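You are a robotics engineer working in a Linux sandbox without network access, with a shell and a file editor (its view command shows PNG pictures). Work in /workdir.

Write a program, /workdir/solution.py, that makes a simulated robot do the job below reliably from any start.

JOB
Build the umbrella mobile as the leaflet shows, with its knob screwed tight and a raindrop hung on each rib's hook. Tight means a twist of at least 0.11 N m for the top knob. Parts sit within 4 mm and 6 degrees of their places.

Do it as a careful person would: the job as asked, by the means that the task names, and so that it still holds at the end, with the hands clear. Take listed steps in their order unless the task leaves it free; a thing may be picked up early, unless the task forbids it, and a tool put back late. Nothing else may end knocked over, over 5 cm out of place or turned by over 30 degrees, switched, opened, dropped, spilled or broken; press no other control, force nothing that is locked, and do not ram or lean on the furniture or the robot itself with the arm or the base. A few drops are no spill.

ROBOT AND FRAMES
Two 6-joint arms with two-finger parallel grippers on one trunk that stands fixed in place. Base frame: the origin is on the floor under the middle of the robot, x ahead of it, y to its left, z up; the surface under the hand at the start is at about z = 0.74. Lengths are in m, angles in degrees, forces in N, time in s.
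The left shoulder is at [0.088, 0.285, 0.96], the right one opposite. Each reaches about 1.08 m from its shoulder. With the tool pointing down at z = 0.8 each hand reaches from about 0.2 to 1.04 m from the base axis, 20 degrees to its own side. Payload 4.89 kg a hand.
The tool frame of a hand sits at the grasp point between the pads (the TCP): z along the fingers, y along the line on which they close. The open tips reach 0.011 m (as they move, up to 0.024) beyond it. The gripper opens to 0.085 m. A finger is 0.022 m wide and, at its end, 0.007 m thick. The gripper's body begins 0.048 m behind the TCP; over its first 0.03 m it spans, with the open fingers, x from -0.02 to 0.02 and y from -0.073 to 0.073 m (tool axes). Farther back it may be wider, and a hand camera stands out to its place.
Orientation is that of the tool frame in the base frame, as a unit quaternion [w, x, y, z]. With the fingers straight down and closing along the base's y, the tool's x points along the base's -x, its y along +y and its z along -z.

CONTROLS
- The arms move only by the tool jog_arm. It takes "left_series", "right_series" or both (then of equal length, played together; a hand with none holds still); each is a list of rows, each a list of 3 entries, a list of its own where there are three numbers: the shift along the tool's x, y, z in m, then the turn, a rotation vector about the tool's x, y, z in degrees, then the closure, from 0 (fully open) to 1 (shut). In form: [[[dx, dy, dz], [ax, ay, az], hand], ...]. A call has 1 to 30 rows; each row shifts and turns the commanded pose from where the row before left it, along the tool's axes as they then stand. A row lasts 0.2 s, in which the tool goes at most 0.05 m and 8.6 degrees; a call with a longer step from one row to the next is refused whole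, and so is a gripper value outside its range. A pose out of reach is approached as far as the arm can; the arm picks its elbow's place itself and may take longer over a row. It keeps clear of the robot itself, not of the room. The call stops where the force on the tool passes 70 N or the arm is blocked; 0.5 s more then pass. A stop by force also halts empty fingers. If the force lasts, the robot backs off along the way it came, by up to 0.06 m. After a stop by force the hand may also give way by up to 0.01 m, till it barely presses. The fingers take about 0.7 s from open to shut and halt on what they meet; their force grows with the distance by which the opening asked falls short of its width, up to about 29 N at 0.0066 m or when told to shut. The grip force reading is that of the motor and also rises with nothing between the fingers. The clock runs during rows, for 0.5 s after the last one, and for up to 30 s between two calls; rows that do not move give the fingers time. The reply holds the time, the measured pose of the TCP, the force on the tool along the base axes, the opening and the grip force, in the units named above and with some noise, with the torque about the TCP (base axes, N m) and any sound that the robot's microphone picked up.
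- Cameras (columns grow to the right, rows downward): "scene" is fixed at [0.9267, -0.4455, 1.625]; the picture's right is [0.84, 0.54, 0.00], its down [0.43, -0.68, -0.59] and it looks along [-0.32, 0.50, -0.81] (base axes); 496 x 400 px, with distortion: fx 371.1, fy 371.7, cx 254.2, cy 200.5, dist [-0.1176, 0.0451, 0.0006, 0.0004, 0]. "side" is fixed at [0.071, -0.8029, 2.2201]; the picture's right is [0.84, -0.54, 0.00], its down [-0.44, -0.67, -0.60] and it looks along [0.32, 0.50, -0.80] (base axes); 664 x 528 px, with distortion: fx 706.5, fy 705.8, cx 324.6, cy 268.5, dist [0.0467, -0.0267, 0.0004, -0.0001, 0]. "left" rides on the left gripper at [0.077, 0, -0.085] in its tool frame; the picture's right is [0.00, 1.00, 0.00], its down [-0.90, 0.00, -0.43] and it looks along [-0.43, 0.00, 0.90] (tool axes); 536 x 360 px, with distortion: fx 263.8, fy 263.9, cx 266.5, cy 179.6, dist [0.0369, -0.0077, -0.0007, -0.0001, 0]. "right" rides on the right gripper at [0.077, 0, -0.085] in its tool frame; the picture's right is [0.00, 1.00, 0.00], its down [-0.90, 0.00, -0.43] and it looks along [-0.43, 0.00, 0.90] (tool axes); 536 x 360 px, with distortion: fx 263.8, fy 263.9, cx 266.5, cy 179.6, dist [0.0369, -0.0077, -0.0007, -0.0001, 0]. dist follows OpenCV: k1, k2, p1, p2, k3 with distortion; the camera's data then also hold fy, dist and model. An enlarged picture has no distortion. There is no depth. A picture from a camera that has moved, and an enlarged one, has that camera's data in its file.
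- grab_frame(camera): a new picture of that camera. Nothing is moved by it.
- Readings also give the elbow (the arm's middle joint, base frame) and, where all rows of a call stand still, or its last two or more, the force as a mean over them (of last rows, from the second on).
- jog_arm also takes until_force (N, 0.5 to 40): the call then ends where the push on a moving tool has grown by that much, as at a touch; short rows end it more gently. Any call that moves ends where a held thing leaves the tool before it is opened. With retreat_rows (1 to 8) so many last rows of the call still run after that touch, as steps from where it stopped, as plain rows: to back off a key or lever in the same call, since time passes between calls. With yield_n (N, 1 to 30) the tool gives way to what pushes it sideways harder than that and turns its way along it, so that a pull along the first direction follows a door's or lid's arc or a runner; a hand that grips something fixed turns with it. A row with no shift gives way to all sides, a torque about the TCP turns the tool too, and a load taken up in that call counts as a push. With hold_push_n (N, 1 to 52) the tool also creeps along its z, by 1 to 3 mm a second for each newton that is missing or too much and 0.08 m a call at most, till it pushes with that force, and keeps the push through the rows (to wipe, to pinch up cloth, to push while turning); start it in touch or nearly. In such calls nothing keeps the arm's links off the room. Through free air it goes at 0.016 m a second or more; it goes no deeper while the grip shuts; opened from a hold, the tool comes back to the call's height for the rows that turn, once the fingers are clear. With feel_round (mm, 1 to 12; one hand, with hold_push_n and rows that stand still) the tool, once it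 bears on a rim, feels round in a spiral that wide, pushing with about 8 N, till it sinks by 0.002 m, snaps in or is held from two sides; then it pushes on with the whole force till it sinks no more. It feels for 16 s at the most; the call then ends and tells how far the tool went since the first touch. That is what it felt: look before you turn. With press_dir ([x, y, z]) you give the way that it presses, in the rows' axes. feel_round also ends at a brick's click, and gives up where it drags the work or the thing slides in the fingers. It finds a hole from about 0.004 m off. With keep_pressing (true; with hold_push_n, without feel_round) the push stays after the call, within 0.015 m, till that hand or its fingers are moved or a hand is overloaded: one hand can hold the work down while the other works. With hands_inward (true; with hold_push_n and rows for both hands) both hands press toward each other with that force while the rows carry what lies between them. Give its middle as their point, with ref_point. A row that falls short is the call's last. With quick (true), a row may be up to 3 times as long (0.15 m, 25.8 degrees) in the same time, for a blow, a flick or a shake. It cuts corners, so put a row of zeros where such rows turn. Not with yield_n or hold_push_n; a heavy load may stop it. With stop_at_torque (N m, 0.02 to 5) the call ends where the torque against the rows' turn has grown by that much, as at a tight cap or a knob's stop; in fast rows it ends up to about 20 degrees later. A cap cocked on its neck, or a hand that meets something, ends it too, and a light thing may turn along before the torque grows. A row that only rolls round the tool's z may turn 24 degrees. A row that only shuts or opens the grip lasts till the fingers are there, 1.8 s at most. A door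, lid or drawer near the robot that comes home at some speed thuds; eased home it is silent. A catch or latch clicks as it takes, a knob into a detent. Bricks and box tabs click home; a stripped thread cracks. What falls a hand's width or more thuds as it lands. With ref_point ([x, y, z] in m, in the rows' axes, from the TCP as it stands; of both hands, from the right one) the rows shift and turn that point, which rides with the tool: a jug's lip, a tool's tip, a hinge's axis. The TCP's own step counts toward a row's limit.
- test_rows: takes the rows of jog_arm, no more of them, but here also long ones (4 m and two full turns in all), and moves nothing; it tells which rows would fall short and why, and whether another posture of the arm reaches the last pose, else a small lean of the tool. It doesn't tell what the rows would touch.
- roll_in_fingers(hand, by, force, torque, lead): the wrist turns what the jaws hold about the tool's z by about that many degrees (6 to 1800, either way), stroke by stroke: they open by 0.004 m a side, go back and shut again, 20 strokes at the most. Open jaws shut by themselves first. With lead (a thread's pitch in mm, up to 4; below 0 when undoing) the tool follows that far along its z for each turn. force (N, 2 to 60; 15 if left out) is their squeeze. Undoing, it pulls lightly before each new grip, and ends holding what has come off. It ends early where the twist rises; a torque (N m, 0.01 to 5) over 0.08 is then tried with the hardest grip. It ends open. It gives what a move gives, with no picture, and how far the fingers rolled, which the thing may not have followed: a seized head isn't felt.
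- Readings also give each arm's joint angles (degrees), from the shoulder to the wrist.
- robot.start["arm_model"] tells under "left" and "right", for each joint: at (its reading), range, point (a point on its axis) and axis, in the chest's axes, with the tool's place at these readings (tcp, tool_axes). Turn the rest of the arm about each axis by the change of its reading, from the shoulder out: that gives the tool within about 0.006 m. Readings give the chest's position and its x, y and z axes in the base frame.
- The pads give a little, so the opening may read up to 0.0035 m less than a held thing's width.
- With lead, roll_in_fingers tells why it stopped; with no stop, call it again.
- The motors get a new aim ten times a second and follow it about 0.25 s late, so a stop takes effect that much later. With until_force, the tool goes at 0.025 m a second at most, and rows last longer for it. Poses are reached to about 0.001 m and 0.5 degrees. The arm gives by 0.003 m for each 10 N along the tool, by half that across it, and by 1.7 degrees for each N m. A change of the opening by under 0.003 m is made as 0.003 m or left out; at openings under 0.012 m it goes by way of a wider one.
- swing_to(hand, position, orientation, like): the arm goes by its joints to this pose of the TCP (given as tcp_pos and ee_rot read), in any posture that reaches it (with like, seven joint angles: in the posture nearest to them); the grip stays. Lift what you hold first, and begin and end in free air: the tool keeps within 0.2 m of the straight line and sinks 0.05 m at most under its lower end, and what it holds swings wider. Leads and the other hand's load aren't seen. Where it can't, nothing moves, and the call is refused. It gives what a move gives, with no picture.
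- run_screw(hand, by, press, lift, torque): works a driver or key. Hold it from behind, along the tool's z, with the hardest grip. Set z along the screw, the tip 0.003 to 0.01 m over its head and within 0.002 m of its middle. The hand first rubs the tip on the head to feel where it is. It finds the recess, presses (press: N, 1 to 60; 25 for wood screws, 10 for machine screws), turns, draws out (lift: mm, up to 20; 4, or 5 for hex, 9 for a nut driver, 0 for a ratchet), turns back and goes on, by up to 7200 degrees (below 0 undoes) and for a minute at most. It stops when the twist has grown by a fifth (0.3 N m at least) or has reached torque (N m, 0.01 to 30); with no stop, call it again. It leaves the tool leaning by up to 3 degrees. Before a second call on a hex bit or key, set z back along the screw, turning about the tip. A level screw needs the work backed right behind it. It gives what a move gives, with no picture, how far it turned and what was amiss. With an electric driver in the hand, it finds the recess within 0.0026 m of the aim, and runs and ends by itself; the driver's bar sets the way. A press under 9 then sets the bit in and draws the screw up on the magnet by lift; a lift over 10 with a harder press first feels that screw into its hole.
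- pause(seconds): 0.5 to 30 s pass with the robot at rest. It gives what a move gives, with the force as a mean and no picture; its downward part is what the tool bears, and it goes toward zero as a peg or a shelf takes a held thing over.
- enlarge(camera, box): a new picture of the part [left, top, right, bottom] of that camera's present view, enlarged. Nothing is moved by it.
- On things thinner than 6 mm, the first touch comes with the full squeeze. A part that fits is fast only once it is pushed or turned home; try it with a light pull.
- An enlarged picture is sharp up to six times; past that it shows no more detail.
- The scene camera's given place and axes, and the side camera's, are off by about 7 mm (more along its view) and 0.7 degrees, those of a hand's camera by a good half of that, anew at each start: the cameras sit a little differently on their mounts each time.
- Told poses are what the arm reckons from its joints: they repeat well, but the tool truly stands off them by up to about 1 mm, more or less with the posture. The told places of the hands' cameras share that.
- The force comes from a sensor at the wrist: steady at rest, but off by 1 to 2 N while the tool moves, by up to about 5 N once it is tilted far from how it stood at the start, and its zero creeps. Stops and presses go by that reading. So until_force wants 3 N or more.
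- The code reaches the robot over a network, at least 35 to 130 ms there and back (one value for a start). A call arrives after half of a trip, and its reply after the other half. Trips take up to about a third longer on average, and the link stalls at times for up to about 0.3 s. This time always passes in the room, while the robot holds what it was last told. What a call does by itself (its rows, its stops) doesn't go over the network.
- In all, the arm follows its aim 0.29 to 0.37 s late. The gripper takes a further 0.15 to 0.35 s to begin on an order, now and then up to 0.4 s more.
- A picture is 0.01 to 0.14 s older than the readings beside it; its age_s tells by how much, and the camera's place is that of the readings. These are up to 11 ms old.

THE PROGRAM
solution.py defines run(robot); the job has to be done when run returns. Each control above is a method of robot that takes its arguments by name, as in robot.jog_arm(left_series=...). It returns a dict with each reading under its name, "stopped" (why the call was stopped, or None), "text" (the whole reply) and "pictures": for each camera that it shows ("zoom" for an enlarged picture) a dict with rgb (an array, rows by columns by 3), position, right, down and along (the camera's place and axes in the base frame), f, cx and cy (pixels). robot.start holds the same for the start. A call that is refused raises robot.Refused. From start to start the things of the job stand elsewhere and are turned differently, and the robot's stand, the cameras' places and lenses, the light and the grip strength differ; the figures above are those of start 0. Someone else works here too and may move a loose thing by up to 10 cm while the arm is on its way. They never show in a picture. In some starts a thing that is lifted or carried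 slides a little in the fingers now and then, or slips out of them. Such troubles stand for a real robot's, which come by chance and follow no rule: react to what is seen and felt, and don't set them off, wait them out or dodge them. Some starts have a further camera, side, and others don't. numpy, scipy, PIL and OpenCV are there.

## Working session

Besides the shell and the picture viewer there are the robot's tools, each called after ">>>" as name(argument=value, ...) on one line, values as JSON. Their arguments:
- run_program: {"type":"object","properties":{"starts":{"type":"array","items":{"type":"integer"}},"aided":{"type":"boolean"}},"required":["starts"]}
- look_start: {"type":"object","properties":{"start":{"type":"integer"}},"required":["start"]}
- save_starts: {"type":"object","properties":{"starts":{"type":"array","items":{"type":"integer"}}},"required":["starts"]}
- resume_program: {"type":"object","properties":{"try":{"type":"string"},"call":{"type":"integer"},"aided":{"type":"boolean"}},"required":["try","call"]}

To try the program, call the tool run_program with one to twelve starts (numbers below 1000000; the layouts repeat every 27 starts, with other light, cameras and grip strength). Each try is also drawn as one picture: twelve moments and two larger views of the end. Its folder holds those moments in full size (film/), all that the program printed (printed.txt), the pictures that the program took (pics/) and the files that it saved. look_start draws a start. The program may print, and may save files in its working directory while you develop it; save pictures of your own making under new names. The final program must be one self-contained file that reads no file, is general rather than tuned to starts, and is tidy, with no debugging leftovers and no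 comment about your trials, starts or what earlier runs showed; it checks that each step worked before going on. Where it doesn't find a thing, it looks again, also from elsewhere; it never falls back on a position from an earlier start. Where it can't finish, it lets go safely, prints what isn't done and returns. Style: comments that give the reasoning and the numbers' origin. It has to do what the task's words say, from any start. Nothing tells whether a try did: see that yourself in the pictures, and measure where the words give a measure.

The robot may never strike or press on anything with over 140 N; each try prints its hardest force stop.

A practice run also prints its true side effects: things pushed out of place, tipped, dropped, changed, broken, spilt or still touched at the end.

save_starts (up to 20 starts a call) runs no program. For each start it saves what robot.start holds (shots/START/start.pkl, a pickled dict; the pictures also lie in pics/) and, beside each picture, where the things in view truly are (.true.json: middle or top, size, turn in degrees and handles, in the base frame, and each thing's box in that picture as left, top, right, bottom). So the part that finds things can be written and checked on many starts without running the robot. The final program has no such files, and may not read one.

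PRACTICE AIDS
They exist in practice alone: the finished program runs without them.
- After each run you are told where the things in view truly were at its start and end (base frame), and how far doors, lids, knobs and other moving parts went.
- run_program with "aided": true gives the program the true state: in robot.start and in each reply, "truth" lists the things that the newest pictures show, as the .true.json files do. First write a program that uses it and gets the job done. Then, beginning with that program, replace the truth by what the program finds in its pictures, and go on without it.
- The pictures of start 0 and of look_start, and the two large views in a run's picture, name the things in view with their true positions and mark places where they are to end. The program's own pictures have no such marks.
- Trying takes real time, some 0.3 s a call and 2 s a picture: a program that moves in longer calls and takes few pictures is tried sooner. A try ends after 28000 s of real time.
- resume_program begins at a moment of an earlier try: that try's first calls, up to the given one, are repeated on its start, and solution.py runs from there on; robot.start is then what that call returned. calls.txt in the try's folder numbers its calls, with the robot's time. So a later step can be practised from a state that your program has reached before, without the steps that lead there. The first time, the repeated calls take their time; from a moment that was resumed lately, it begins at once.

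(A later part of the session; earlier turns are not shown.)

```bash
cd /workdir && cat src/30_parts.py src/35_grips.py
```

```text
# ---------------------------------------------------------------------------
# The kit. Sizes are in mm, measured in enlarged pictures of the parts; the
# colour ranges leave room for shade, colour cast and overexposure.
# ---------------------------------------------------------------------------

def ngon(n, radius, first=0.0):
    a = np.radians(first + np.arange(n) * 360 / n)
    return radius * np.c_[np.cos(a), np.sin(a)]


def hexagon(across_flats):
    """With flats facing along x."""
    return ngon(6, across_flats / np.sqrt(3), 30)


def box(length, width, x=0.0, y=0.0):
    return np.array([(-1, -1), (1, -1), (1, 1), (-1, 1)]) * [length / 2, width / 2] + [x, y]


def mirrored(half):
    return np.r_[half, np.array(half)[::-1] * (-1, 1)]


def stack(*layers):
    """The corners of a body from its layers, each a polygon and a height."""
    return np.concatenate([np.c_[corners, np.full(len(corners), z)] for corners, z in layers])


def lathe(*profile):
    return stack(*[(ngon(32, radius), z) for radius, z in profile])


def filled(corners, spacing, inset=0.0):
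    """A grid of points within a polygon."""
    grid = np.stack(np.meshgrid(*map(np.arange, corners.min(0), corners.max(0), [spacing] * 2)), -1).reshape(-1, 2)
    return grid[[cv2.pointPolygonTest(np.float32(corners), tuple(point), True) >= inset for point in grid]]


def prism(corners, low, high, spacing=2.0):
    """Points (m) all over an upright prism."""
    rim = flat_outline(corners, LEVEL, None, spacing * 0.75).points[:, :2] / MM
    face = filled(corners, spacing)
    walls = [(rim, z) for z in np.linspace(low, high, int((high - low) / spacing) + 1)]
    return stack((face, low), *walls, (face, high)) * MM


def turned(*profile):
    """Points (m) all over a body of revolution, whose profile runs upward."""
    radii, heights = np.array(profile, float).T
    walls = [(np.interp(z, heights, radii), z) for z in np.linspace(heights[0], heights[-1], int(np.ptp(heights)) + 1)]
    return np.r_[lathe(*walls), stack(*[(filled(ngon(32, radii[i]), 2.5), heights[i]) for i in (0, -1)])] * MM


BLUE = Paint(br=(0.2, 9), bg=(-0.08, 9))
WOOD = Paint(br=(-1.2, -0.25), rg=(0.0, 0.6))
PALE_WOOD = Paint(br=(-0.75, 0.05), rg=(-0.06, 0.4))
RED = Paint(rg=(0.62, 9))
YELLOW = Paint(rg=(-0.12, 0.5), bg=(-9, -0.62))
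GREEN = Paint(rg=(-9, -0.08), bg=(-9, -0.45))
GREY = Paint(rg=(-0.11, 0.3), bg=(-0.35, 0.15))

LEVEL = np.eye(4)
DOWN = np.diag([-1.0, 1.0, -1.0, 1.0])      # the tool with its fingers straight down


@dataclass
class Board:
    """One of the three things that stand on the table. Its origin is on its top."""
    height: float
    corners: np.ndarray
    outline: object
    patches: list         # its look from above, for search
    solid: np.ndarray


# The base is a puddle with a collar for the mast at its origin; x points to its narrow end.
_a = np.radians(np.arange(0, 360, 3))
PUDDLE = ngon(120, 1) * (88 + 8.9 * np.cos(2 * _a) + 6.03 * np.cos(3 * _a) - 5.06 * np.sin(3 * _a))[:, None]
DUCK_SLOTS = [(46, -42), (-48, -42)]
SPLASH_SLOTS = [(52, 34), (-52, 34)]
BASE_TOP = joined(flat_outline(PUDDLE, LEVEL, BLUE, 2.5),
                  *[flat_outline(box(length, 5.7, *slot), LEVEL, BLUE, hole=True)
                    for length, slots in ((25.8, DUCK_SLOTS), (15.8, SPLASH_SLOTS)) for slot in slots])
MAST_STORE, CAP_STORE, KNOB_STORE = (-66, 79), (-43.4, 17.4), (0.7, 79.7)
TRAY, RACK = box(200, 216), box(230, 220)
BOARDS = {
    "base": Board(22, PUDDLE, BASE_TOP, [(BLUE, 0, PUDDLE)],
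                  np.r_[prism(PUDDLE, -22, 0, 2.5), prism(ngon(12, 17.1), 0, 14)]),
    "tray": Board(20, TRAY, Silhouette(stack((TRAY, 0), (TRAY, -20)), WOOD, 3.0),
                  [(WOOD, 0, TRAY)] * 2 + [(YELLOW, 8, ngon(16, 22) + CAP_STORE), (GREEN, 14, ngon(16, 12) + KNOB_STORE)],
                  np.r_[prism(TRAY, -20, 0, 2.5), prism(ngon(12, 15.5) + MAST_STORE, 0, 11)]),
    "rack": Board(8, RACK, Silhouette(stack((RACK, 0), (RACK, -8)), WOOD, 3.0),
                  [(Paint(br=(-9, -0.25), rg=(0.0, 9)), 0, RACK), (RED, 45, box(70, 200, 18)), (BLUE, 32, box(28, 200, -78))],
                  np.r_[prism(RACK, -8, 0, 2.5), prism(box(50, 220, -78), 0, 14, 2.5), prism(box(26, 220, -8), 0, 34, 2.5)]),
}


@dataclass
class Kind:
    """A kind of part, described with z up as it stands in the mobile."""
    name: str
    models: list          # what a camera sees of it
    solid: np.ndarray     # points all over it
    probes: tuple         # points on it and just off it, for match
    axes: np.ndarray      # the directions in which fingers can close on it
    grips: list           # tool poses from which it can be built in
    width: float          # between the pads in those grips, mm
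    depth: float          # how far it goes in, mm
    period: int           # a turn about z after which it looks the same
    aspects: list         # its pose as it is and, if that looks much the same, upside down

    @property
    def flat(self):
        return self.width == 4

    def alike(self, A, B):
        """Whether it fills the same place, to 4 mm and 12 degrees, at both poses."""
        between, middle = inv(A) @ B, self.solid.mean(0)
        return (np.linalg.norm(carry(between, middle) - middle) < 4 * MM and between[2, 2] > np.cos(np.radians(12))
                and (self is MAST or abs(wrap(yaw_of(between), self.period)) < 12))


def grips(tcp, yaws, pitches=(0, 12, -12, 25, -25)):
    """Grips from above, with the tool also leaning about the middle of the pads."""
    return [turn(z=yaw) @ at(*tcp) @ DOWN @ about([0, 0, 0.015], turn(y=pitch)) @ turn(z=side)
            for pitch in pitches for yaw in yaws for side in (0, 180)]


def plate(name, corners, paint, tcp, period, tab=None, hole=None):
    """A part of 4 mm plywood in its x-z plane: painted faces, a bare tab (middle, width, length) below."""
    corners, standing = np.array(corners, float), turn(x=90)
    faces = [joined(*[flat_outline(rim, at(y=y) @ standing, paint, 1.0, hole=rim is hole)
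                      for rim in (corners, hole) if rim is not None]) for y in (-2, 2)]
    pieces = [corners] + ([box(tab[1], tab[2], tab[0], -tab[2] / 2)] if tab else [])
    solid = carry(standing, np.concatenate([prism(piece, -2, 2) for piece in pieces]))
    inside = filled(corners, np.sqrt(cv2.contourArea(np.float32(corners)) / 100), 1)
    if hole is not None:
        inside = inside[np.linalg.norm(inside - hole.mean(0), axis=1) > 8]
    probes = (carry(standing, stack((inside, 0)) * MM), (faces[0].points + 3.5 * MM * faces[0].outward)[::4] * [1, 0, 1])
    axes = np.r_[[(0, 1, 0)], carry(standing, stack((ngon(36, 1)[:18], 0)))]
    return Kind(name, [Slab(*faces, (0, 1, 0))], solid, probes, axes, grips(tcp, [0]), 4, tab[2] if tab else 0, period, [LEVEL])


def body(name, models, solid, probes, tcp_height, width, depth, period):
    """A part that is hexagonal or round about z."""
    yaws, heights = range(0, 180, period), models[0].points[:, 2]
    upside_down = about([0, 0, (heights.min() + heights.max()) / 2], turn(x=180))
    return Kind(name, models, solid, probes, np.array([turn(z=yaw)[:3, 0] for yaw in yaws]),
                grips((0, 0, tcp_height), [yaw + 90 for yaw in yaws]), width, depth, period, [LEVEL, upside_down])


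def thinned(solid):
    """Probes for a body of one colour: a hundred points just under its surface, and none beside it."""
    return 0.1 * solid.mean(0) + 0.9 * solid[::len(solid) // 100], np.zeros((0, 3))


# The fingertips end 24.5 mm beyond the TCP. The grips put them about 4 mm over the shoulder of a
# plate, 8 mm over a drop's hole and just over the underside of cap and knob.

# Ducks and splashes: origin on the shoulder, in the middle of the tab.
DUCK = plate("duck", [(-15.2, 0), (15.2, 0), (19.7, 4.5), (20.7, 9.5), (18.4, 15), (13.7, 18.6), (17, 21), (18.8, 23.6),
                      (26.9, 26.5), (18.7, 29.3), (16.9, 32.9), (14.2, 34.7), (11, 35.3), (7.8, 34.7), (5.1, 32.9),
                      (3.3, 30.2), (2.7, 27), (4.2, 21.6), (-2.5, 21.9), (-8.9, 20.9), (-14.2, 18.5), (-25.8, 24.9),
                      (-20.7, 9.1), (-19.3, 3.8)], YELLOW, (1, 0, 30), 360, tab=(0, 24, 11.5))
SPLASH = plate("splash", mirrored([(13.6, 0), (15.3, 9.5), (23.3, 27.3), (22, 28.8), (8.7, 19.9), (1.2, 36)]),
               GREY, (0, 0, 32), 180, tab=(0, 14, 11.5))

# A rib: origin where the mast's axis meets the hub's top; x toward the hook.
RIB = plate("rib", [(8, 0), (32, 0), (36, -6), (46, -15), (60, -10), (74, -13), (84, -25), (115, -25), (116, -17.5),
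                    (113, -17.5), (110, -21), (88, -21), (86.5, -10.5), (82.5, -0.7), (76.5, 7.8), (68, 15.7),
                    (58, 22.1), (47.5, 26.5), (35, 29.2), (22, 30), (8, 30)], RED, (27, 0, 29.5), 360, tab=(17.5, 13.4, 16))

# A drop: origin in the middle of its lower edge. It hangs across the middle of its rib's hook.
DROP = plate("drop", mirrored([(7, 0), (12, 3.2), (15.7, 8.5), (17, 14.5), (16.6, 19), (1.2, 66)]),
             BLUE, (0, 0, 71), 180, hole=ngon(8, 7.9, 22.5) + (0, 30.7))
ON_HOOK = at(103.5, 0, -59) @ turn(z=90)

# The mast: origin at its foot, a hexagon. The shaft carries another for the hub, then a threaded rod.
SHAFT, ROD = [(8, 23.5), (8, 125.5)], [(3, 149.5), (3, 203.5)]
MAST = body("mast", [Silhouette(lathe(*SHAFT), WOOD, 1.5), Silhouette(lathe(*ROD), GREY, 2.0),
                     Silhouette(stack((hexagon(10), 0), (hexagon(10), 18)), WOOD, 1.0)],
            np.r_[prism(hexagon(10), 0, 23.5), turned(*SHAFT)[::3], prism(hexagon(10), 125.5, 149.5), turned(*ROD)[::5]],
            thinned(np.r_[turned(*SHAFT), turned((5, 0), (5, 149.5))]), 158, 10, 23.5, 60)

# The hub: origin on its top, which has six slots; the underside is plain. Only these two faces are pale.
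HUB_FACE = joined(flat_outline(hexagon(56), LEVEL, PALE_WOOD, 1.0),
                  *[flat_outline(box(15.2, 5.7, 17.5), turn(z=a), PALE_WOOD, 1.0, hole=True) for a in range(0, 360, 60)])
HUB_RIM = flat_outline(hexagon(63), LEVEL, None, 5).points
HUB = body("hub", [Slab(flat_outline(hexagon(56), at(z=-24), PALE_WOOD, 1.0), HUB_FACE, (0, 0, 1))],
           prism(hexagon(56), -24, 0), (stack((filled(hexagon(56), 5, 1.5), 0)) * MM, HUB_RIM), 8, 56, 78, 60)


def knurl(name, profile, paint, holes, tcp_height, width, depth):
    """Cap or knob: origin on the underside, in the bore, which shows at the heights given as holes."""
    bores = [flat_outline(ngon(16, 3.4), at(z=z), paint, 0.9, hole=True) for z in holes]
    solid = turned(*profile)
    return body(name, [Silhouette(lathe(*profile), paint, bores=bores)], solid, thinned(solid), tcp_height, width, depth, 15)


CAP = knurl("cap", [(21.8, 0), (21.8, 8.3), (14, 12.8), (4, 14.3)], YELLOW, (0, 14.3), 23.5, 43, 23)
KNOB = knurl("knob", [(8, 0), (11, 2), (13.3, 7), (13.4, 17), (9.9, 23.3), (6.4, 25.2)], GREEN, (0,), 28.5, 25.5, 9)

# Heights over the base's top.
MAST_FOOT, HUB_TOP, CAP_SEAT, KNOB_SEAT = -9.5, 140, 171.5, 185


@dataclass(eq=False)
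class Part:
    kind: Kind
    number: int
    holder: str               # "tray" or "rack"
    store: np.ndarray         # its pose in the holder
    frame: str                # "base", or "top" for what the mast carries
    site: np.ndarray          # its pose in that frame, once built in
    state: str = "stored"     # or "held", "placed", "built", "lost", "loose"
    pose: np.ndarray = None   # in the tool's frame while held; else where it was last known to be
    play: tuple = None        # how far it may sit off that pose in the fingers, in the tool's axes

    def __str__(self):
        return f"{self.kind.name} {self.number or ''}".strip()


def kit():
    """The parts in the order of building. Opposite ribs follow each other, which keeps the mast upright."""
    spokes = [at(z=HUB_TOP) @ turn(z=a) for a in (0, 180, 60, 240, 120, 300)]
    return [
        *[Part(DUCK, i + 1, "tray", at(68.5, -82 + 46 * i), "base", at(*slot)) for i, slot in enumerate(DUCK_SLOTS)],
        *[Part(SPLASH, i + 1, "tray", at(68.5, 9.5 + 46 * i), "base", at(*slot)) for i, slot in enumerate(SPLASH_SLOTS)],
        Part(MAST, 0, "tray", at(*MAST_STORE, -12.5), "base", at(z=MAST_FOOT)),
        Part(HUB, 0, "tray", at(-52, -68, 24), "top", at(z=HUB_TOP)),
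        *[Part(RIB, i + 1, "rack", at(-25.2, -90 + 36 * i, 35) @ turn(y=3.4), "top", spoke) for i, spoke in enumerate(spokes)],
        Part(CAP, 0, "tray", at(*CAP_STORE, 0.5), "top", at(z=CAP_SEAT)),
        Part(KNOB, 0, "tray", at(*KNOB_STORE), "top", at(z=KNOB_SEAT)),
        *[Part(DROP, i + 1, "rack", at(-78.2, -90 + 36 * i, 0.3), "top", spoke @ ON_HOOK) for i, spoke in enumerate(spokes)],
    ]


# ---------------------------------------------------------------------------
# Grips on a part that lies anyhow. Lengths are in mm, in the tool's axes.
# ---------------------------------------------------------------------------

def fingertips(opening):
    """How far the tips reach beyond the TCP: the fingers swing forward as they shut."""
    return np.interp(opening, (0, 25, 44, 56, 85), (24.5, 24.3, 22.3, 20.1, 11))


def opening_for(width):
    """6 mm of room on either side, for what the pictures may be off by."""
    return min(width + 12, 85)


def gripper(shut, opened):
    """Boxes round the gripper as it closes, the same on both sides of y = 0.

    Each is x from, x to, y from, y to, z from, z to, and the margin to be kept beside it.
    """
    tip, inner, outer = fingertips(shut), shut / 2, opened / 2
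    return [(-11, 11, inner, outer + 7, tip - 6, tip, 1.5),                  # pad
            (-11, 11, inner, outer + 12, tip - 38, tip - 6, 1.5),            # finger
            (-15, 15, inner, min(outer + 42, 73), -48, tip - 38, 3),         # knuckle
            (-20, 20, 0, 73, -98, -48, 4),                                   # linkage
            (40, 100, 0, 20, -125, -80, 6),                                  # camera
            (-45, 45, 0, 45, -250, -98, 6)]                                  # body and wrist


def gripper_points(width):
    """Points (m) all over a gripper that holds something this wide, and then lets go of it."""
    half = np.concatenate([prism(box(x1 - x0, y1 - y0, (x0 + x1) / 2, (y0 + y1) / 2), z0, z1, 2 * margin)
                           for x0, x1, y0, y1, z0, z1, margin in gripper(width, width + 8)])
    return np.r_[half, half * [1, -1, 1]]


def pad(side, paint):
    """The pad on this side of a plate, as it shows against the plate's paint. Its corners are rounded."""
    face = mirrored([(7.5, 24.5), (10, 23.5), (11, 21), (11, -5)])
    return Silhouette([(x, side * y, z) for x, z in face for y in (2, 9)], paint, 0.5, behind=True)


def room(points, width):
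    """How much farther the gripper can go along its z before it meets one of the points.

    Below zero it could not have come this far. A point in a box's margin may pass the box's front
    by 4 mm, so that the surface on which a part lies does not keep a leaning finger off it.
    """
    x, y, z = points[:, 0], np.abs(points[:, 1]), points[:, 2]
    free = 99.0
    for x0, x1, y0, y1, _, front, margin in gripper(width, opening_for(width)):
        beside = np.maximum(np.maximum(x0 - x, x - x1), np.maximum(y0 - y, y - y1))
        near = beside < margin
        free = np.min(z[near] - front + 4 * (beside[near] > 0), initial=free)
    return free


def bite(points, x, tip):
    """Where pads, with their middle at x and their end at tip, close on a body along y.

    Returns the middle, the width and how poor the hold is, from 0 to 1; None if it would not hold.
    The pads have to bear at least 2 mm in from their edges, or on a slope of under 18 degrees,
    and on places that face each other to within 14 degrees: friction covers both with ease.
    """
    inset = np.minimum(11 - np.abs(points[:, 0] - x), tip - points[:, 2])
    under, core = points[inset >= 0, 1], points[inset >= 2]
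    if len(core) < 4 or not 3.5 < np.ptp(under) < 70:
        return None
    low, high = core[:, 1].min(), core[:, 1].max()
    a, b = core[core[:, 1] < low + 0.4, ::2], core[core[:, 1] > high - 0.4, ::2]
    skew = np.linalg.norm(np.maximum(np.maximum(a.min(0) - b.max(0), b.min(0) - a.max(0)), 0))
    poor = max(max(under.max() - high, low - under.min()) / 0.65, skew / (0.25 * np.ptp(under)))
    # A hold on a mere corner can twist; one along 8 mm or more cannot.
    short = 1 - min(np.linalg.norm(np.ptp(a, axis=0)), np.linalg.norm(np.ptp(b, axis=0)), 8) / 8
    return None if poor > 1 else ((low + high) / 2, np.ptp(under), (poor + short) / 2)


def pinches(kind, down, obstacles):
    """Lists (cost, tool pose, width) for grips that come from within 55 degrees of the way down.

    All is in the part's frame. The grips from which it can be built in cost least.
    """
    found, middle = [], kind.solid.mean(0)

    def lean(T):
        return np.degrees(np.arccos(np.clip(T[:3, 2] @ down, -1, 1)))

    for grip in kind.grips:
        short = -room(carry(inv(grip), obstacles) / MM, kind.width) if lean(grip) < 55 else 99
        if short < (6 if kind.flat else 1.5):
            found.append(((lean(grip) / 35) ** 2 + 10 * (1 + grip[2, 2]), grip @ at(z=-max(short, 0)), kind.width))
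    frames = [framed(middle, axis, down) @ turn(y=pitch)
              for axis in kind.axes if abs(axis @ down) < 0.8 for pitch in range(-45, 46, 15)]
    for F in (F @ turn(z=side) for F in frames if lean(F) < 55 for side in (0, 180)):
        own, rest = carry(inv(F), kind.solid) / MM, carry(inv(F), obstacles) / MM
        for x in np.arange(own[:, 0].min(), own[:, 0].max(), 4):
            depths = own[np.abs(own[:, 0] - x) < 11, 2]
            # The tips go 6 mm past the part's middle, if the palm, 66 mm or more behind them, allows.
            tip = min((depths.min() + depths.max()) / 2 + 6, own[np.abs(own[:, 0] - x) < 22, 2].min() + 62)
            for _ in range(3):
                hold = bite(own, x, tip)
                if hold is None:
                    break
                y, width, poor = hold
                tcp = np.array([x, y, tip - fingertips(width)])
                free = room(rest - tcp, width)
                if free > -0.1:
                    found.append((2 + (lean(F) / 35) ** 2 + 2 * poor + (x / 35) ** 2, F @ at(*tcp), width))
                    break
                tip += free
    return found


def workable(kind, grip):
    """Whether the part can be built in from this grip. It may have slid out or turned somewhat."""
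    tips = np.abs([as_nudge(inv(usual @ at(z=15)) @ grip @ at(z=15) @ at(z=10)) for usual in kind.grips])
    return bool(np.any(np.all(tips < (14, 6, 14.5, 10, 10, 12), axis=1)))


def passes(kind, grip, width, thorough=True):
    """Lists (cost, tool pose, width) for the other hand, while one holds the part by this grip.

    The two tools meet at about a right angle, so that both arms can come from above.
    """
    held_by, z = carry(grip, gripper_points(width)), grip[:3, 2]
    found = [(10 * (1 + usual[2, 2]), usual, kind.width) for usual in kind.grips
             if abs(usual[:3, 2] @ z) < 0.65 and room(carry(inv(usual), held_by) / MM, kind.width) > 2]
    if thorough and not found:
        for a in range(0, 360, 90):
            down = (grip @ turn(z=a))[:3, 0]
            found += [(cost + 2 * T[2, 2], T, w) for cost, T, w in pinches(kind, down, held_by) if abs(T[:3, 2] @ z) < 0.5]
    return found
```

```bash
cd /workdir && cat src/50_bench.py
```

```text
# ---------------------------------------------------------------------------
# The bench: what stands where, and the looking that tells it.
# ---------------------------------------------------------------------------

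TABLE = 0.74
TRAVEL = 0.335      # over the table: a drop, 71 mm below the TCP, then clears the knob by 3 cm


class Bench:
    def __init__(self, robot):
        self.robot = robot
        self.left, self.right = self.arms = Arm(robot, "left"), Arm(robot, "right")
        self.table = TABLE
        self.parts = kit()
        self.rng = np.random.default_rng(0)
        # The boards' poses, and "top": the base's frame as the mast leans and turns in its socket.
        self.where = {}

    @property
    def high(self):
        return self.table + TRAVEL

    def other(self, arm):
        return self.right if arm is self.left else self.left

    def built(self, kind):
        return [part for part in self.parts if part.kind is kind and part.state in ("placed", "built")]

    def site(self, part):
        return self.where[part.frame] @ part.site

    def store(self, part):
        return self.where[part.holder] @ part.store

    def standing(self):
        """The parts whose places are known, with their poses."""
        return [(part, self.store(part) if part.state == "stored" else self.site(part))
                for part in self.parts if part.state in ("stored", "placed", "built")]

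    def furniture(self):
        """Points all over the boards and the parts that stand on them."""
        return np.concatenate([carry(self.where[name], board.solid) for name, board in BOARDS.items()]
                              + [carry(pose, part.kind.solid) for part, pose in self.standing()])

    def obstacles(self, point):
        """Furniture and table round a point. Beyond 6 cm only wide parts of the hand matter, and fewer points do."""
        table = stack((filled(box(500, 500), 2.5), 0)) * MM + [*point[:2], self.table]
        points = np.r_[self.furniture(), table]
        distance = np.linalg.norm(points - point, axis=1)
        return points[(self.rng.random(len(points)) * distance ** 2 < 0.06 ** 2) & (distance < 0.3)]

    # -- Places for the hands -------------------------------------------------

    def free(self, arm, T):
        """Whether the arm can hold this pose clear of the trunk, the wall on the left and the other hand."""
        x, y, _ = carry(T, [(0, 0, 0), (0, 0, -0.242), place(CAMERA)]).T
        return (arm.reaches(T) and abs(arm.roll(T)) < 165 and x.min() > 0.24 and y.max() < 0.48
                and np.min(arm.side * (y - self.other(arm).pose[1, 3])) > 0.15)

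    def park(self, arm):
        arm.travel(upright([0.42, 0.42 * arm.side, self.high], 0) @ DOWN, self.high)

    def watch(self, arm):
        """To the post from which this hand sees both the mobile and what the other one holds over it."""
        arm.travel(sighting(place(at_height(self.where["base"], self.high - 0.06)), 0.4, -80 * arm.side, 30), self.high)

    def vantages(self, arm, point, dip):
        """The poses, all round a point and at about the height of travel, from which the hand can look at it."""
        distance = max((self.high + 0.075 - point[2]) / np.sin(np.radians(dip)), 0.25)
        poses = [sighting(point, distance, heading, dip) for heading in range(-150, 151, 15)]
        return [T for T in poses if self.free(arm, T)]

    # -- The boards -----------------------------------------------------------

    def note(self, name, T):
        if name == "base":
            self.where["top"] = T @ inv(self.where["base"]) @ self.where["top"] if "top" in self.where else T
        self.where[name] = T

    def find(self, arm, name, anew=False):
        """Seeks a board in wide pictures: over the middle of the table, then nearer, then farther."""
        board, known = BOARDS[name], self.where.get(name)
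        level = self.table + board.height * MM
        # Tray and rack are told from their half-turned selves by their contents, which dwindle.
        yaws = range(0, 360, 5) if known is None or name == "base" else yaw_of(known) + np.arange(-40, 41, 5)
        if not arm.load:
            arm.set_fingers(85, now=False)
        for x in (0.7, 0.5, 0.9):
            spot = np.array([x, (0.04 if name == "base" else 0.2) * arm.side, self.table])
            arm.travel(sighting(spot, 0.52, 0, 70), self.high)
            view = arm.look()
            # What stands on the base hides its shape from the search, so there the outline picks the yaw.
            guesses = search(view, board.patches, level, spot, 0.45, 0.004, yaws)[:None if name == "base" else 1]
            T, share = max((refit([view], [board.outline], T, (9, 9, 9, 0, 0, 4), (12, 6, 3, 2))
                            for T in guesses + [known] * (known is not None)), key=lambda fit: fit[1].min())
            log("find", name, x, share, P(T))  # DEV
            if share.min() > 0.35:
                if known is None or anew or np.any(gap(known, at_height(T, level)) > (4, 2)):
                    self.note(name, at_height(T, level))
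                return
        raise Trouble(f"the {name} is not to be seen")

    def follow(self, arm, name):
        """Measures a board's place again from where the hand is, just before it is needed."""
        outline, T = BOARDS[name].outline, self.where[name]
        # The upper and lower edges of tray and rack look alike, and may show as little as 4 mm apart.
        reaches = (8, 4, 2, 1) if name == "base" else (2.5, 1.5, 1)
        new, share = refit([arm.look(carry(T, outline.points))], [outline], T, (4, 4, 0.5, 0, 0, 2), reaches)
        log("follow", name, as_nudge(inv(T) @ new), share)  # DEV
        # From this near, 40 % or more of the base's outline is in view, and 20 % or more of the others'.
        if share.min() < (0.25 if name == "base" else 0.14):
            self.moved(arm, name)
        self.note(name, at_height(new, T[2, 3]))

    def moved(self, arm, name):
        arm.withdraw(self.high)
        self.find(arm, name)
        raise Trouble(f"the {name} was not where it had been")

    def calibrate(self, arm):
        """Finds how the camera sits on the hand, from views of the base. Returns the base's pose."""
        base = self.where["base"]
        p, middle = place(base), arm.heading(base @ DOWN)
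        views = []

        def view_from(*goals):
            arm.move(*goals)
            views.append(arm.look(carry(base, BASE_TOP.points), 20))
            if refit(views[-1:], [BASE_TOP], base, (9, 9, 9, 1, 1, 3), (12, 8, 4, 2))[1].min() < 0.3:
                raise Trouble("the base was not where it had been")

        for aside in (-0.03, 0.13):
            view_from(upright(p + [-0.03, aside * arm.side, 0.3], middle) @ DOWN)
        low = [arm.eased(upright(p + [0, 0, 0.13], middle) @ DOWN) @ turn(z=a) for a in (0, 100, -100)]
        view_from(at_height(low[0], self.high), low[0])
        view_from(low[1])
        view_from(low[2])
        # The shut fingertips find the height of the base's top, beside the collar.
        arm.set_fingers(0, now=False)
        spot = raised(upright(p + [-0.04, 0.02 * arm.side, 0], middle) @ DOWN, fingertips(0))
        arm.move(raised(spot, 60))
        arm.feel(raised(spot, 15), 6, 5)
        touched = arm.feel(raised(spot, -12), 4, 2)
        top = carry(arm.pose @ at(z=fingertips(0)), (0, 0, 0))[2]
        if not touched or abs(top - p[2]) > 9 * MM:
            raise Trouble("the base was not where it had been")
        base = at_height(base, top)
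        arm.set_fingers(85, now=False)
        view_from(at_height(arm.aim, self.high), sighting(p, 0.44, -80 * arm.side, 40))

        # The three low views differ by a roll of the wrist alone and agree exactly. The others
        # are taken in other postures, and each may be off by a fraction of a millimetre.
        def poses(x):
            slack = [x[10:13], x[13:16], *np.zeros((3, 3)), x[16:19]]
            scale = np.diag([1 + x[19] / 100] * 3 + [1])
            return [inv(view.told @ nudge(x[:6])) @ at(*s) @ base @ nudge([*x[6:9], 0, 0, x[9]]) @ scale
                    for view, s in zip(views, slack)]

        x, shares = fit([(view, BASE_TOP) for view in views], poses,
                        [5, 5, 8, 0.6, 0.6, 0.6, 10, 10, 0.2, 3] + [0.3] * 9 + [0.3], (12, 8, 4, 2, 1, 1))
        log("calibrate", arm.name, base[2, 3] * 1000 - 762, x[:10], shares)  # DEV
        if shares.min() < 0.35:
            raise Trouble("the views of the base do not agree")
        arm.mount = nudge(x[:6])
        return base @ nudge([*x[6:9], 0, 0, x[9]])

    # -- The mobile -----------------------------------------------------------

    def sight_top(self, arm):
        """Measures how the mast leans and is turned, by the uppermost parts that it carries.

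        Its socket leaves it about a degree of lean and a few degrees of turn. Hub and cap are seen
        from straight above, by the hand that is to work on them; the ribs by both hands.
        """
        parts = self.built(RIB) if self.built(KNOB) else self.built(CAP) or self.built(HUB)
        top, models, sites = self.where["top"], [part.kind.models[0] for part in parts], [part.site for part in parts]
        points = np.concatenate([carry(top @ site, model.points) for model, site in zip(models, sites)])
        views = [hand.look(points, 12) for hand in (self.arms if len(parts) > 1 else [arm])]
        spread = (0, 0, 0.3, 1.2, 1.2, 0 if parts[0].kind is CAP else 3)
        new, shares = refit(views, models, top, spread, (7, 4, 2, 1, 0.6), within=sites)
        log("top", as_nudge(inv(self.where["base"]) @ new), np.sort(shares.ravel())[::-1][:4])  # DEV
        if shares.max() < 0.25:
            self.moved(arm, "base")
        self.where["top"] = at_height(new, top[2, 3])

    def confirm(self, arm, part):
        """Looks whether the part shows where it should: from the watching hand's post, else from nearer."""
        site, model = self.site(part), part.kind.models[0]
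        points = carry(site, model.points)
        middle = points.mean(0)

        def squareness(T):
            return abs(unit(middle - place(T @ CAMERA)) @ site[:3, 1]) if part.kind.flat else 1.0

        def shows(hand):
            # One picture cannot tell distance, so the outline may only shift and turn across the view.
            view = hand.look(points, 15)
            F = framed(middle, np.cross(middle - place(view.pose), (0, 0, 1)), middle - place(view.pose))
            new, share = refit([view], [model], F, (3, 3, 0, 0, 0, 3), within=[inv(F) @ site])
            log("confirm", part, hand.name, gap(F, new), share, squareness(hand.pose))  # DEV
            # Over half of the hub's outline is its slots; with less in view it could be upside down.
            return share.min() > (0.55 if part.kind is HUB else 0.3) and np.all(gap(F, new) < (3.5, 5))

        def nearer():
            for dip in (50, 40):
                for T in sorted(self.vantages(arm, middle, dip), key=squareness)[:-5:-3]:
                    arm.travel(T, self.high)
                    yield arm

        watcher = self.other(arm)
        if not (squareness(watcher.pose) > 0.35 and shows(watcher) or any(map(shows, nearer()))):
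            part.state, part.pose = "lost", site
            raise Trouble(f"the {part} does not show in its place")
        part.state = "built"

    # -- A part that has gone astray --------------------------------------------

    def unexplained(self, view, kind):
        """How much each pixel looks like this kind of part and unlike what is known to be there."""
        paint, tints = kind.models[0].paint, tint(view.rgb)
        like, ground = paint.member(view.rgb), np.zeros(view.size[::-1], int)
        for i, (name, board) in enumerate(BOARDS.items(), 1):
            ground[view.covered(carry(self.where[name], board.solid), 2.5)] = i
        taken, explained = np.zeros(like.shape, bool), np.zeros(like.shape)
        for part, pose in self.standing():
            covered = view.covered(carry(pose, part.kind.solid), 2)
            taken |= covered
            # Over a known part of the same colour nothing can be told.
            own = part.kind.models[0].paint
            alike = 0.75 * own.member(view.rgb[covered]) if own is paint else np.maximum(*[p.member(view.rgb[covered]) for p in (own, WOOD)])
            explained[covered] = np.maximum(explained[covered], alike)
        for i in np.unique(ground[~taken]):
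            usual = np.median(tints[(ground == i) & ~taken], axis=0)
            like[ground == i] *= 1 - np.exp(-np.sum(((tints[ground == i] - usual) / (0.13, 0.13, 1.0)) ** 2, axis=1))
        return cv2.GaussianBlur(np.float32(like * (1 - explained)), (0, 0), 1.5)

    def recognise(self, part, views, spot, again):
        """How much of the part shows near the spot in these views, from 0 to 1, and its best pose there."""
        kind = part.kind
        masks = [self.unexplained(view, kind) for view in views]
        # Places that show the colour in two views or more; up high only the mobile could hold anything.
        cells = np.moveaxis(np.mgrid[-0.16:0.16:0.004, -0.16:0.16:0.004, 0:0.24:0.004], 0, -1) + [*spot[:2], self.table]
        seen = np.array([view.under(mask, cells) * view.shows(view.project(cells)) for view, mask in zip(views, masks)])
        possible = (cells[..., 2] < self.table + 0.1) | (np.linalg.norm((cells - place(self.where["base"]))[..., :2], axis=-1) < 0.13)
        votes = ndimage.gaussian_filter((np.mean(seen * np.roll(seen, 1, axis=0), axis=0) + 2 * seen.prod(0)) * possible, 2)
        peaks = (votes == ndimage.maximum_filter(votes, 9)) & (votes > max(0.02, 0.3 * votes.max()))
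        on, off = kind.probes
        weights = np.r_[np.full(len(on), 1 / len(on)), np.full(len(off), -0.5 / max(len(off), 1))]
        centred = shift(*kind.solid.mean(0))
        guesses = [self.store(part), self.site(part)] + [part.pose] * again
        for rank, peak in enumerate(cells[peaks][np.argsort(-votes[peaks])[:4]]):
            distinct = []
            for T in match(views, masks, np.r_[on, off], weights, peak, self.rng):
                if not any(kind.alike(T, U) for U in distinct):
                    distinct.append(T)
            guesses += distinct[:10 if rank == 0 else 4]
        twins = [place(pose @ centred) for other, pose in self.standing() if other.kind is kind]
        best = 0.0, 0.0, None
        for T in (T @ aspect for T in guesses for aspect in kind.aspects):
            T, shares = refit(views, kind.models, T @ centred, (4, 4, 4, 8, 8, 8), within=[inv(centred)] * len(kind.models))
            T = T @ inv(centred)
            coloured = min(0.4 + np.mean([view.under(mask, carry(T @ aspect, on)) for view, mask in zip(views, masks)
                                          for aspect in kind.aspects]), 1)
            weight = evidence(views, kind.models, T, shares) * coloured
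            log("   guess", weight, coloured, shares.ravel(), as_nudge(T @ centred))  # DEV
            if (weight > best[0] and carry(T, kind.solid)[:, 2].min() > self.table - 4 * MM
                    and all(np.linalg.norm(twin - place(T @ centred)) > 6 * MM for twin in twins)):
                best = weight, shares[:, 0].mean() * coloured, T
        return best[1:]

    def look_round(self, spot, half):
        """Three views of a square (m) round the spot: from two sides as far apart as can be, and from above."""
        arm = self.left if spot[1] > 0 else self.right
        self.park(self.other(arm))
        arm.set_fingers(85, now=False)
        low, steep = self.vantages(arm, spot, 52), self.vantages(arm, spot, 75)
        if not low or not steep:
            return []
        skip = max(len(low) - 10, 0) // 2
        views = []
        for T in (low[skip], steep[len(steep) // 2], low[-1 - skip]):
            arm.travel(T, self.high)
            views.append(arm.look(spot[None], half / MM))
        return views

    def locate(self, part):
        """Seeks a lost part, from where it was last known outward over the table."""
        last = carry(part.pose, part.kind.solid.mean(0))
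        self.park(self.right)
        for name in ("base", "rack"):
            self.find(self.left, name)
        self.park(self.left)
        self.find(self.right, "tray")
        spots = [np.array([last[0] + x, last[1] + y, self.table + 0.03]) for x in np.arange(-2, 3) * 0.2 for y in np.arange(-4, 5) * 0.2]
        spots = [spot for spot in spots if 0.25 < spot[0] < 0.9 and abs(spot[1]) < 0.55]
        best = 0.25, None
        for spot in sorted(spots, key=lambda spot: np.linalg.norm(spot - last)):
            views = self.look_round(spot, 0.13)
            merit, pose = self.recognise(part, views, spot, False) if views else (0, None)
            log("locate", part, spot, merit, None if pose is None else as_nudge(pose))  # DEV
            if merit > 0.25:
                # Enlarged pictures, centred on it, settle whether that is the part and just how it lies.
                part.pose, spot = pose, carry(pose, part.kind.solid.mean(0))
                views = self.look_round(spot, np.ptp(part.kind.solid, axis=0).max() / 2 + 0.025)
                merit, pose = self.recognise(part, views, spot, True) if views else (0, None)
                log("closer", part, spot, merit, None if pose is None else as_nudge(pose))  # DEV
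                best = max(best, (merit, pose), key=lambda option: option[0])
                if merit > 0.45:
                    break
        if best[1] is None:
            raise Trouble(f"the {part} is not to be seen")
        part.state, part.pose = "built" if self.is_home(part, best[1]) else "loose", best[1]

    def is_home(self, part, pose):
        error, middle = inv(self.site(part)) @ pose, part.kind.solid.mean(0)
        askew = abs(wrap(yaw_of(error), part.kind.period)) * part.kind.flat
        return np.linalg.norm(carry(error, middle) - middle) < 3.2 * MM and error[2, 2] > np.cos(np.radians(5)) and askew < 5.5
```

```bash
cd /workdir && sed -n 1,260p src/60_job.py
```

```text
# ---------------------------------------------------------------------------
# The job.
# ---------------------------------------------------------------------------

TRIES = 8
TIGHT = 0.17        # N m: half as much again as the job asks, for the noise in the wrist's reading


class Job(Bench):

    # -- Getting ready ----------------------------------------------------------

    def survey(self):
        self.find(self.right, "tray")
        self.find(self.left, "rack")
        self.find(self.left, "base")
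        self.draw_base_near()
        self.right.shift_frame(np.eye(4))
        base = self.calibrate(self.left)
        self.note("base", base)
        self.watch(self.left)
        # The arms reckon their places about a millimetre apart; the right one is put in the left one's frame.
        apart = place(base) - place(self.calibrate(self.right))
        if np.linalg.norm(apart) > 5 * MM:
            raise Trouble("the base was not where it had been")
        self.right.shift_frame(shift(*apart))
        self.table = base[2, 3] - BOARDS["base"].height * MM
        # With the cameras' mounts known, tray and rack are found to a millimetre or two.
        for arm, name in ((self.right, "tray"), (self.left, "rack")):
            self.find(arm, name, anew=True)

    def draw_base_near(self):
        """Sets the base nearer if the hands could not reach all round the finished mobile."""
        def within_reach(p, spare=0.0):
            # The hands go up to 0.135 m from the mast at 0.17 m over the base, and need room to watch it.
            return abs(p[1]) + spare < 0.08 and all(
                arm.reaches(upright(p + [*(0.135 + spare) * unit(p[:2] - arm.shoulder[:2]), 0.17], 0) @ DOWN) for arm in self.arms)

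        def leeway(p):
            rim = carry(shift(*p - now) @ self.where["base"], BASE_TOP.points)
            outside = [np.abs(carry(inv(self.where[name]), rim)[:, :2]) / MM - BOARDS[name].corners.max(0) for name in ("tray", "rack")]
            return np.linalg.norm(np.maximum(np.concatenate(outside), 0), axis=1).min()

        now = place(self.where["base"])
        if within_reach(now) or self.built(MAST):
            return
        spots = [now + [x, y, 0] for x in np.arange(-0.3, 0.05, 0.01) for y in np.arange(-0.15, 0.15, 0.01)]
        spots = [p for p in spots if within_reach(p, 0.01) and leeway(p) > 6]
        spots = [p for p in spots if min(map(leeway, np.linspace(now, p, 6))) >= min(leeway(now), 6) - 1]
        if not spots:
            return
        goal = min(spots, key=lambda p: np.linalg.norm(p - now) / MM + 3 * max(0, 35 - leeway(p)))
        arm = self.left
        # The collar has twelve flats, 33 mm across; the fingertips stay 2 mm over the base's top.
        grip = min((at(z=25.5) @ turn(z=a) @ DOWN for a in range(15, 360, 30)),
                   key=lambda T: abs(arm.roll(self.where["base"] @ T)))
        arm.set_fingers(60, now=False)
        arm.travel(raised(self.where["base"] @ grip, 70), self.high)
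        self.follow(arm, "base")
        grip, way = self.where["base"] @ grip, shift(*goal - place(self.where["base"]))
        arm.feel(grip, 6, 5)
        arm.set_fingers(0)
        log("collar", arm.width, place(way))  # DEV
        try:
            if abs(arm.width - 33) > 3:
                raise Trouble("the base's collar is not between the fingers")
            # Its weight of 10 N takes up 3 mm of the lift.
            if arm.jog(arm.line(grip, raised(grip, 7), 4) + arm.line(raised(grip, 7), way @ raised(grip, 7), 12)):
                raise Trouble("the base does not move")
            arm.feel(way @ raised(grip, -1), 9, 1.5)
        finally:
            arm.set_fingers(60)
        self.note("base", way @ self.where["base"])
        arm.move(raised(arm.aim, 90))
        self.follow(arm, "base")
        arm.withdraw(self.high)

    # -- Choosing a grip --------------------------------------------------------

    def awkwardness(self, arm, T, at_base):
        """Grows as the wrist nears its stop, and as knuckles or camera near the mast or the ribs."""
        posts = [(pose, 8) for part, pose in self.standing() if part.kind is MAST and part.state == "stored"]
        if self.built(MAST) and not at_base:
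            posts.append((self.where["base"], 122 if self.built(RIB) else 32))
        cost = (arm.roll(T) / 165) ** 2 + 100 * (abs(arm.roll(T)) > 165) + 50 * (not arm.reaches(raised(T, 30)))
        for post, radius in posts:
            for x, y, size in ((0, 50, 25), (0, -50, 25), (77, 0, 32)):
                space = np.linalg.norm((place(T @ at(x, y)) - place(post))[:2]) / MM - size - radius
                cost += max(0, (40 - space) / 15) ** 2
        return cost

    def best_site(self, arm, part, grip):
        """Of the turns in which the part fits its site, the easiest from this grip: cost and site."""
        sites = [part.site @ turn(z=a) for a in range(0, 360, part.kind.period)]
        # A rib is best held with the camera on the hub's side, where it keeps over the mobile.
        extra = 3 * (part.kind is RIB and grip[0, 0] > 0)
        return min(((extra + self.awkwardness(arm, self.where[part.frame] @ site @ grip, True), site) for site in sites),
                   key=lambda option: option[0])

    def cost_to_go(self, arm, part, grip, width):
        """What is left to do from a grip: building the part in, or one pass to the other hand, or two."""
        if workable(part.kind, grip):
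            return min(self.best_site(arm, part, grip)[0], 10)
        return 5 + min([cost for cost, _, _ in passes(part.kind, grip, width, thorough=False)], default=5)

    # -- Taking a part ----------------------------------------------------------

    def take(self, arm, part, pose, width, play):
        """Shuts the fingers on the part, which is at this pose, and checks them for its width."""
        opened = arm.width
        arm.set_fingers(0)
        log("gripped", part, arm.width, width, arm.force)  # DEV
        if not max(0.9 * width - 3.5, 2.5) < arm.width < 1.1 * width + 2:
            arm.set_fingers(opened)
            return False
        # The pads centre the part between them, and square a flat one to themselves.
        held = inv(arm.pose) @ pose
        if workable(part.kind, inv(held)):
            held = at(y=-carry(held, part.kind.solid.mean(0))[1] / MM) @ held
        if part.kind.flat and width < 6:
            pivot = np.array([0, 0, 0.015])
            normal = held[:3, 1] * np.sign(held[1, 1])
            held = about(pivot, turn(*np.degrees(np.cross(normal, (0, 1, 0))))) @ held
            held[1, 3] = 0
        arm.load, part.state, part.pose, part.play = part, "held", held, play
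        return True

    def pick(self, part):
        """Takes a part from its place in the tray or the rack, with the hand on that side."""
        arm, kind = self.right if part.holder == "tray" else self.left, part.kind
        self.watch(self.other(arm))
        # Only the mast is so tall that the tool may have to lean to reach it.
        grip = min((grip for grip in kind.grips if kind is MAST or grip[2, 2] < -0.999),
                   key=lambda grip: self.awkwardness(arm, self.store(part) @ grip, False)
                   + self.best_site(arm, part, grip)[0] + 200 * (1 + grip[2, 2]))
        arm.set_fingers(min(kind.width + 17, 85), now=False)
        arm.travel(raised(self.store(part) @ grip, 70), self.high)
        self.follow(arm, part.holder)
        store = self.store(part)
        arm.trim(raised(store @ grip, 45))
        blocked = arm.feel(shift(*place(arm.aim) - place(arm.pose)) @ store @ grip, 6, 5)
        if blocked or not self.take(arm, part, store, kind.width, (4, 0, 4, 0, 1 if kind is KNOB else 4, 0)):
            part.state, part.pose = "lost", store
            raise Trouble(f"the {part} is not in its place in the {part.holder}")
        arm.withdraw(self.high)

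    def gather(self, part):
        """Takes a part up however it lies, by the best pinch that the things round it allow."""
        kind, pose = part.kind, part.pose
        middle = carry(pose, kind.solid.mean(0))
        arm = self.left if middle[1] > 0 else self.right
        self.park(self.other(arm))

        def start(T):
            # The line of the fingers is clear; on it the hand begins above the mobile or well beside it.
            return T @ at(z=-min(250, 110 / max(np.hypot(T[0, 2], T[1, 2]), 0.1)))

        # A little chance in the costs makes a second try differ from a first that has failed.
        options = [(cost + self.rng.uniform(0, 0.3 * self.attempt) + (arm.roll(pose @ grip) / 165) ** 2, grip, width)
                   for cost, grip, width in pinches(kind, -pose[2, :3], carry(inv(pose), self.obstacles(middle)))
                   if self.free(arm, pose @ grip) and self.free(arm, start(pose @ grip))]
        part.state = "lost"
        if not options:
            raise Trouble(f"there is no room to grip the {part}")
        cost, grip, width = min(sorted(options, key=lambda option: option[0])[:60],
                                key=lambda option: option[0] + self.cost_to_go(arm, part, *option[1:]))
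        log("gather", part, len(options), cost, width, as_nudge(grip), workable(kind, grip))  # DEV
        goal, opened = pose @ grip, opening_for(width)
        arm.set_fingers(opened, now=False)
        arm.travel(start(goal), self.high)
        arm.exit = [-0.06 * goal[:3, 2]]
        arm.trim(goal @ at(z=-40))
        # What the part lies on is felt for, and the tips then keep 0.5 mm over it as they swing shut.
        swing = fingertips(width) - fingertips(opened)
        beyond = 0 if workable(kind, grip) and kind.flat else swing + 2.5
        touched = arm.feel(shift(*place(arm.aim) - place(arm.pose)) @ goal @ at(z=beyond), 4, 1.5)
        short = swing - as_nudge(inv(goal) @ arm.pose)[2]
        log("reached", touched, short, arm.force)  # DEV
        if touched and short > 4:
            raise Trouble(f"the fingers met something on their way to the {part}")
        if touched or beyond:
            arm.move(arm.aim @ at(z=-swing - 0.5 if touched else -swing))
        if not self.take(arm, part, pose, width, (4, 1, 3, 5, 6, 6)):
            raise Trouble(f"the fingers missed the {part}")
        from_mast = (middle - place(self.where["top"])) * (1, 1, 0)
        if not self.built(RIB) or np.linalg.norm(from_mast) > 0.15 or middle[2] > self.site(self.built(RIB)[0])[2, 3]:
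            arm.exit = None
        elif middle[2] > self.table + 0.08:
            arm.exit = [(0, 0, 0.007), 0.035 * unit(from_mast)]             # off a hook
        else:
            arm.exit = [(0, 0, 0.014), place(start(goal)) - place(goal)]    # out from under the ribs
        arm.withdraw(self.high)

    def inspect(self, arm, part, toward):
        """Shows the part to the cameras, to see how it really sits in the fingers.

        The hand stands with its own camera over the mast, turned as near to the pose toward as
        leaves the part open to the watching hand. That looks at the back of a finger where the part
        reaches well beyond the pads and may swing between them, else through the gap between the fingers.
        """
        watcher, kind = self.other(arm), part.kind
        self.watch(watcher)
        by_faces = kind.flat and arm.width < 6
        shows = []
        for yaw in (90, 270) if by_faces or kind is MAST else (0, 180):
            tcp = place(upright(place(at_height(self.where["base"], self.high)), yaw - 80 * watcher.side) @ at(77))
            shows.append(upright(tcp, yaw + bearing(tcp - place(watcher.pose @ CAMERA))) @ DOWN)
        arm.travel(min(shows, key=lambda T: abs(arm.roll(T) - arm.roll(toward)) + 999 * (abs(arm.roll(T)) > 165)), self.high)
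        tool, points = arm.pose @ at(z=15), carry(arm.pose @ part.pose, kind.solid)
        views = [watcher.look(points, 25)] + ([] if by_faces else [arm.look(points, 15)])
        views[0].displace(-arm.bias)
        play = np.array(part.play) * (1, 0, 1, 0, 1, 0) if by_faces else np.maximum(part.play, (0, 0.3, 0, 0.5, 0, 0))

        def best_of(starts):
            # A part that was gathered up may also be the other way up than it seemed where it lay.
            fits = []
            for within in (at(z=-15) @ part.pose @ aspect for aspect in kind.aspects[:2 if part.play[3] else 1]):
                for start in starts:
                    new, shares = refit(views, kind.models, tool, play, (6, 3, 1.5, 0.8), start, [within] * len(kind.models))
                    fits.append((evidence(views, kind.models, new @ within, shares + 0.05 * (not fits)), new @ within, shares))
            return max(fits, key=lambda fit: fit[0])[1:]

        # The arms agree to a millimetre or two only. A pad that shows clearly before a plate tells by how much.
        if by_faces:
            near_pad = pad(np.sign(carry(inv(tool), place(views[0].pose))[1]), kind.models[0].paint)
            seen, share = refit(views, [near_pad], arm.pose, (1, 0, 1, 0, 0, 0), (3, 1.5, 0.8))
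            log("pad", as_nudge(inv(arm.pose) @ seen), share)  # DEV
            if share.min() > 0.2:
                arm.bias = arm.bias + place(seen) - place(arm.pose)
                views[0].displace(place(arm.pose) - place(seen))

        # A part that slides does so between the pads: mostly downward, and it may swing as it goes.
        new, shares = best_of([(0, 0, z, 0, 0, 0) for z in (0, 6, 12)])
        if shares.max() < 0.45:
            new, shares = best_of([(x, 0, z, 0, pitch, 0) for x in (0, -8, 8) for z in range(-6, 25, 6) for pitch in range(-30, 31, 15)])
        log("inspect", part, as_nudge(inv(tool) @ new @ inv(at(z=-15) @ part.pose)), shares.ravel())  # DEV
        if shares.max() < 0.2:
            self.put_down(arm)
            raise Trouble(f"the {part} cannot be made out in the fingers")
        part.pose = inv(arm.pose) @ new

    def hand_over(self, giver, part):
        """Passes the part to the other hand, in a grip that is nearer to the one it is built in from."""
        taker, kind, held = self.other(giver), part.kind, part.pose
        middle, options = carry(held, kind.solid.mean(0)), []
        for cost, grip, width in sorted(passes(kind, inv(held), giver.width), key=lambda option: option[0])[:60]:
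            # The tools form a V, each leaning toward its own shoulder, in the clear before the robot.
            z = (held @ grip)[:3, 2]
            vee = framed(middle, giver.side * (z - (0, 0, 1)), -(z + (0, 0, 1)))
            cost += self.cost_to_go(taker, part, grip, width)
            for swing in (0, -25, 25):
                T = upright([0.5, 0, self.high + 0.02], swing) @ inv(vee)
                poses = (giver, T), (taker, T @ held @ grip), (taker, T @ held @ grip @ at(z=-90))
                if all(arm.reaches(pose) and abs(arm.roll(pose)) < 160 for arm, pose in poses):
                    options.append((cost + abs(swing) / 25 + self.rng.uniform(0, 0.5 * self.attempt), T, grip, width))
        if not options:
            self.put_down(giver)
            raise Trouble(f"the other hand cannot get at the {part}")
```

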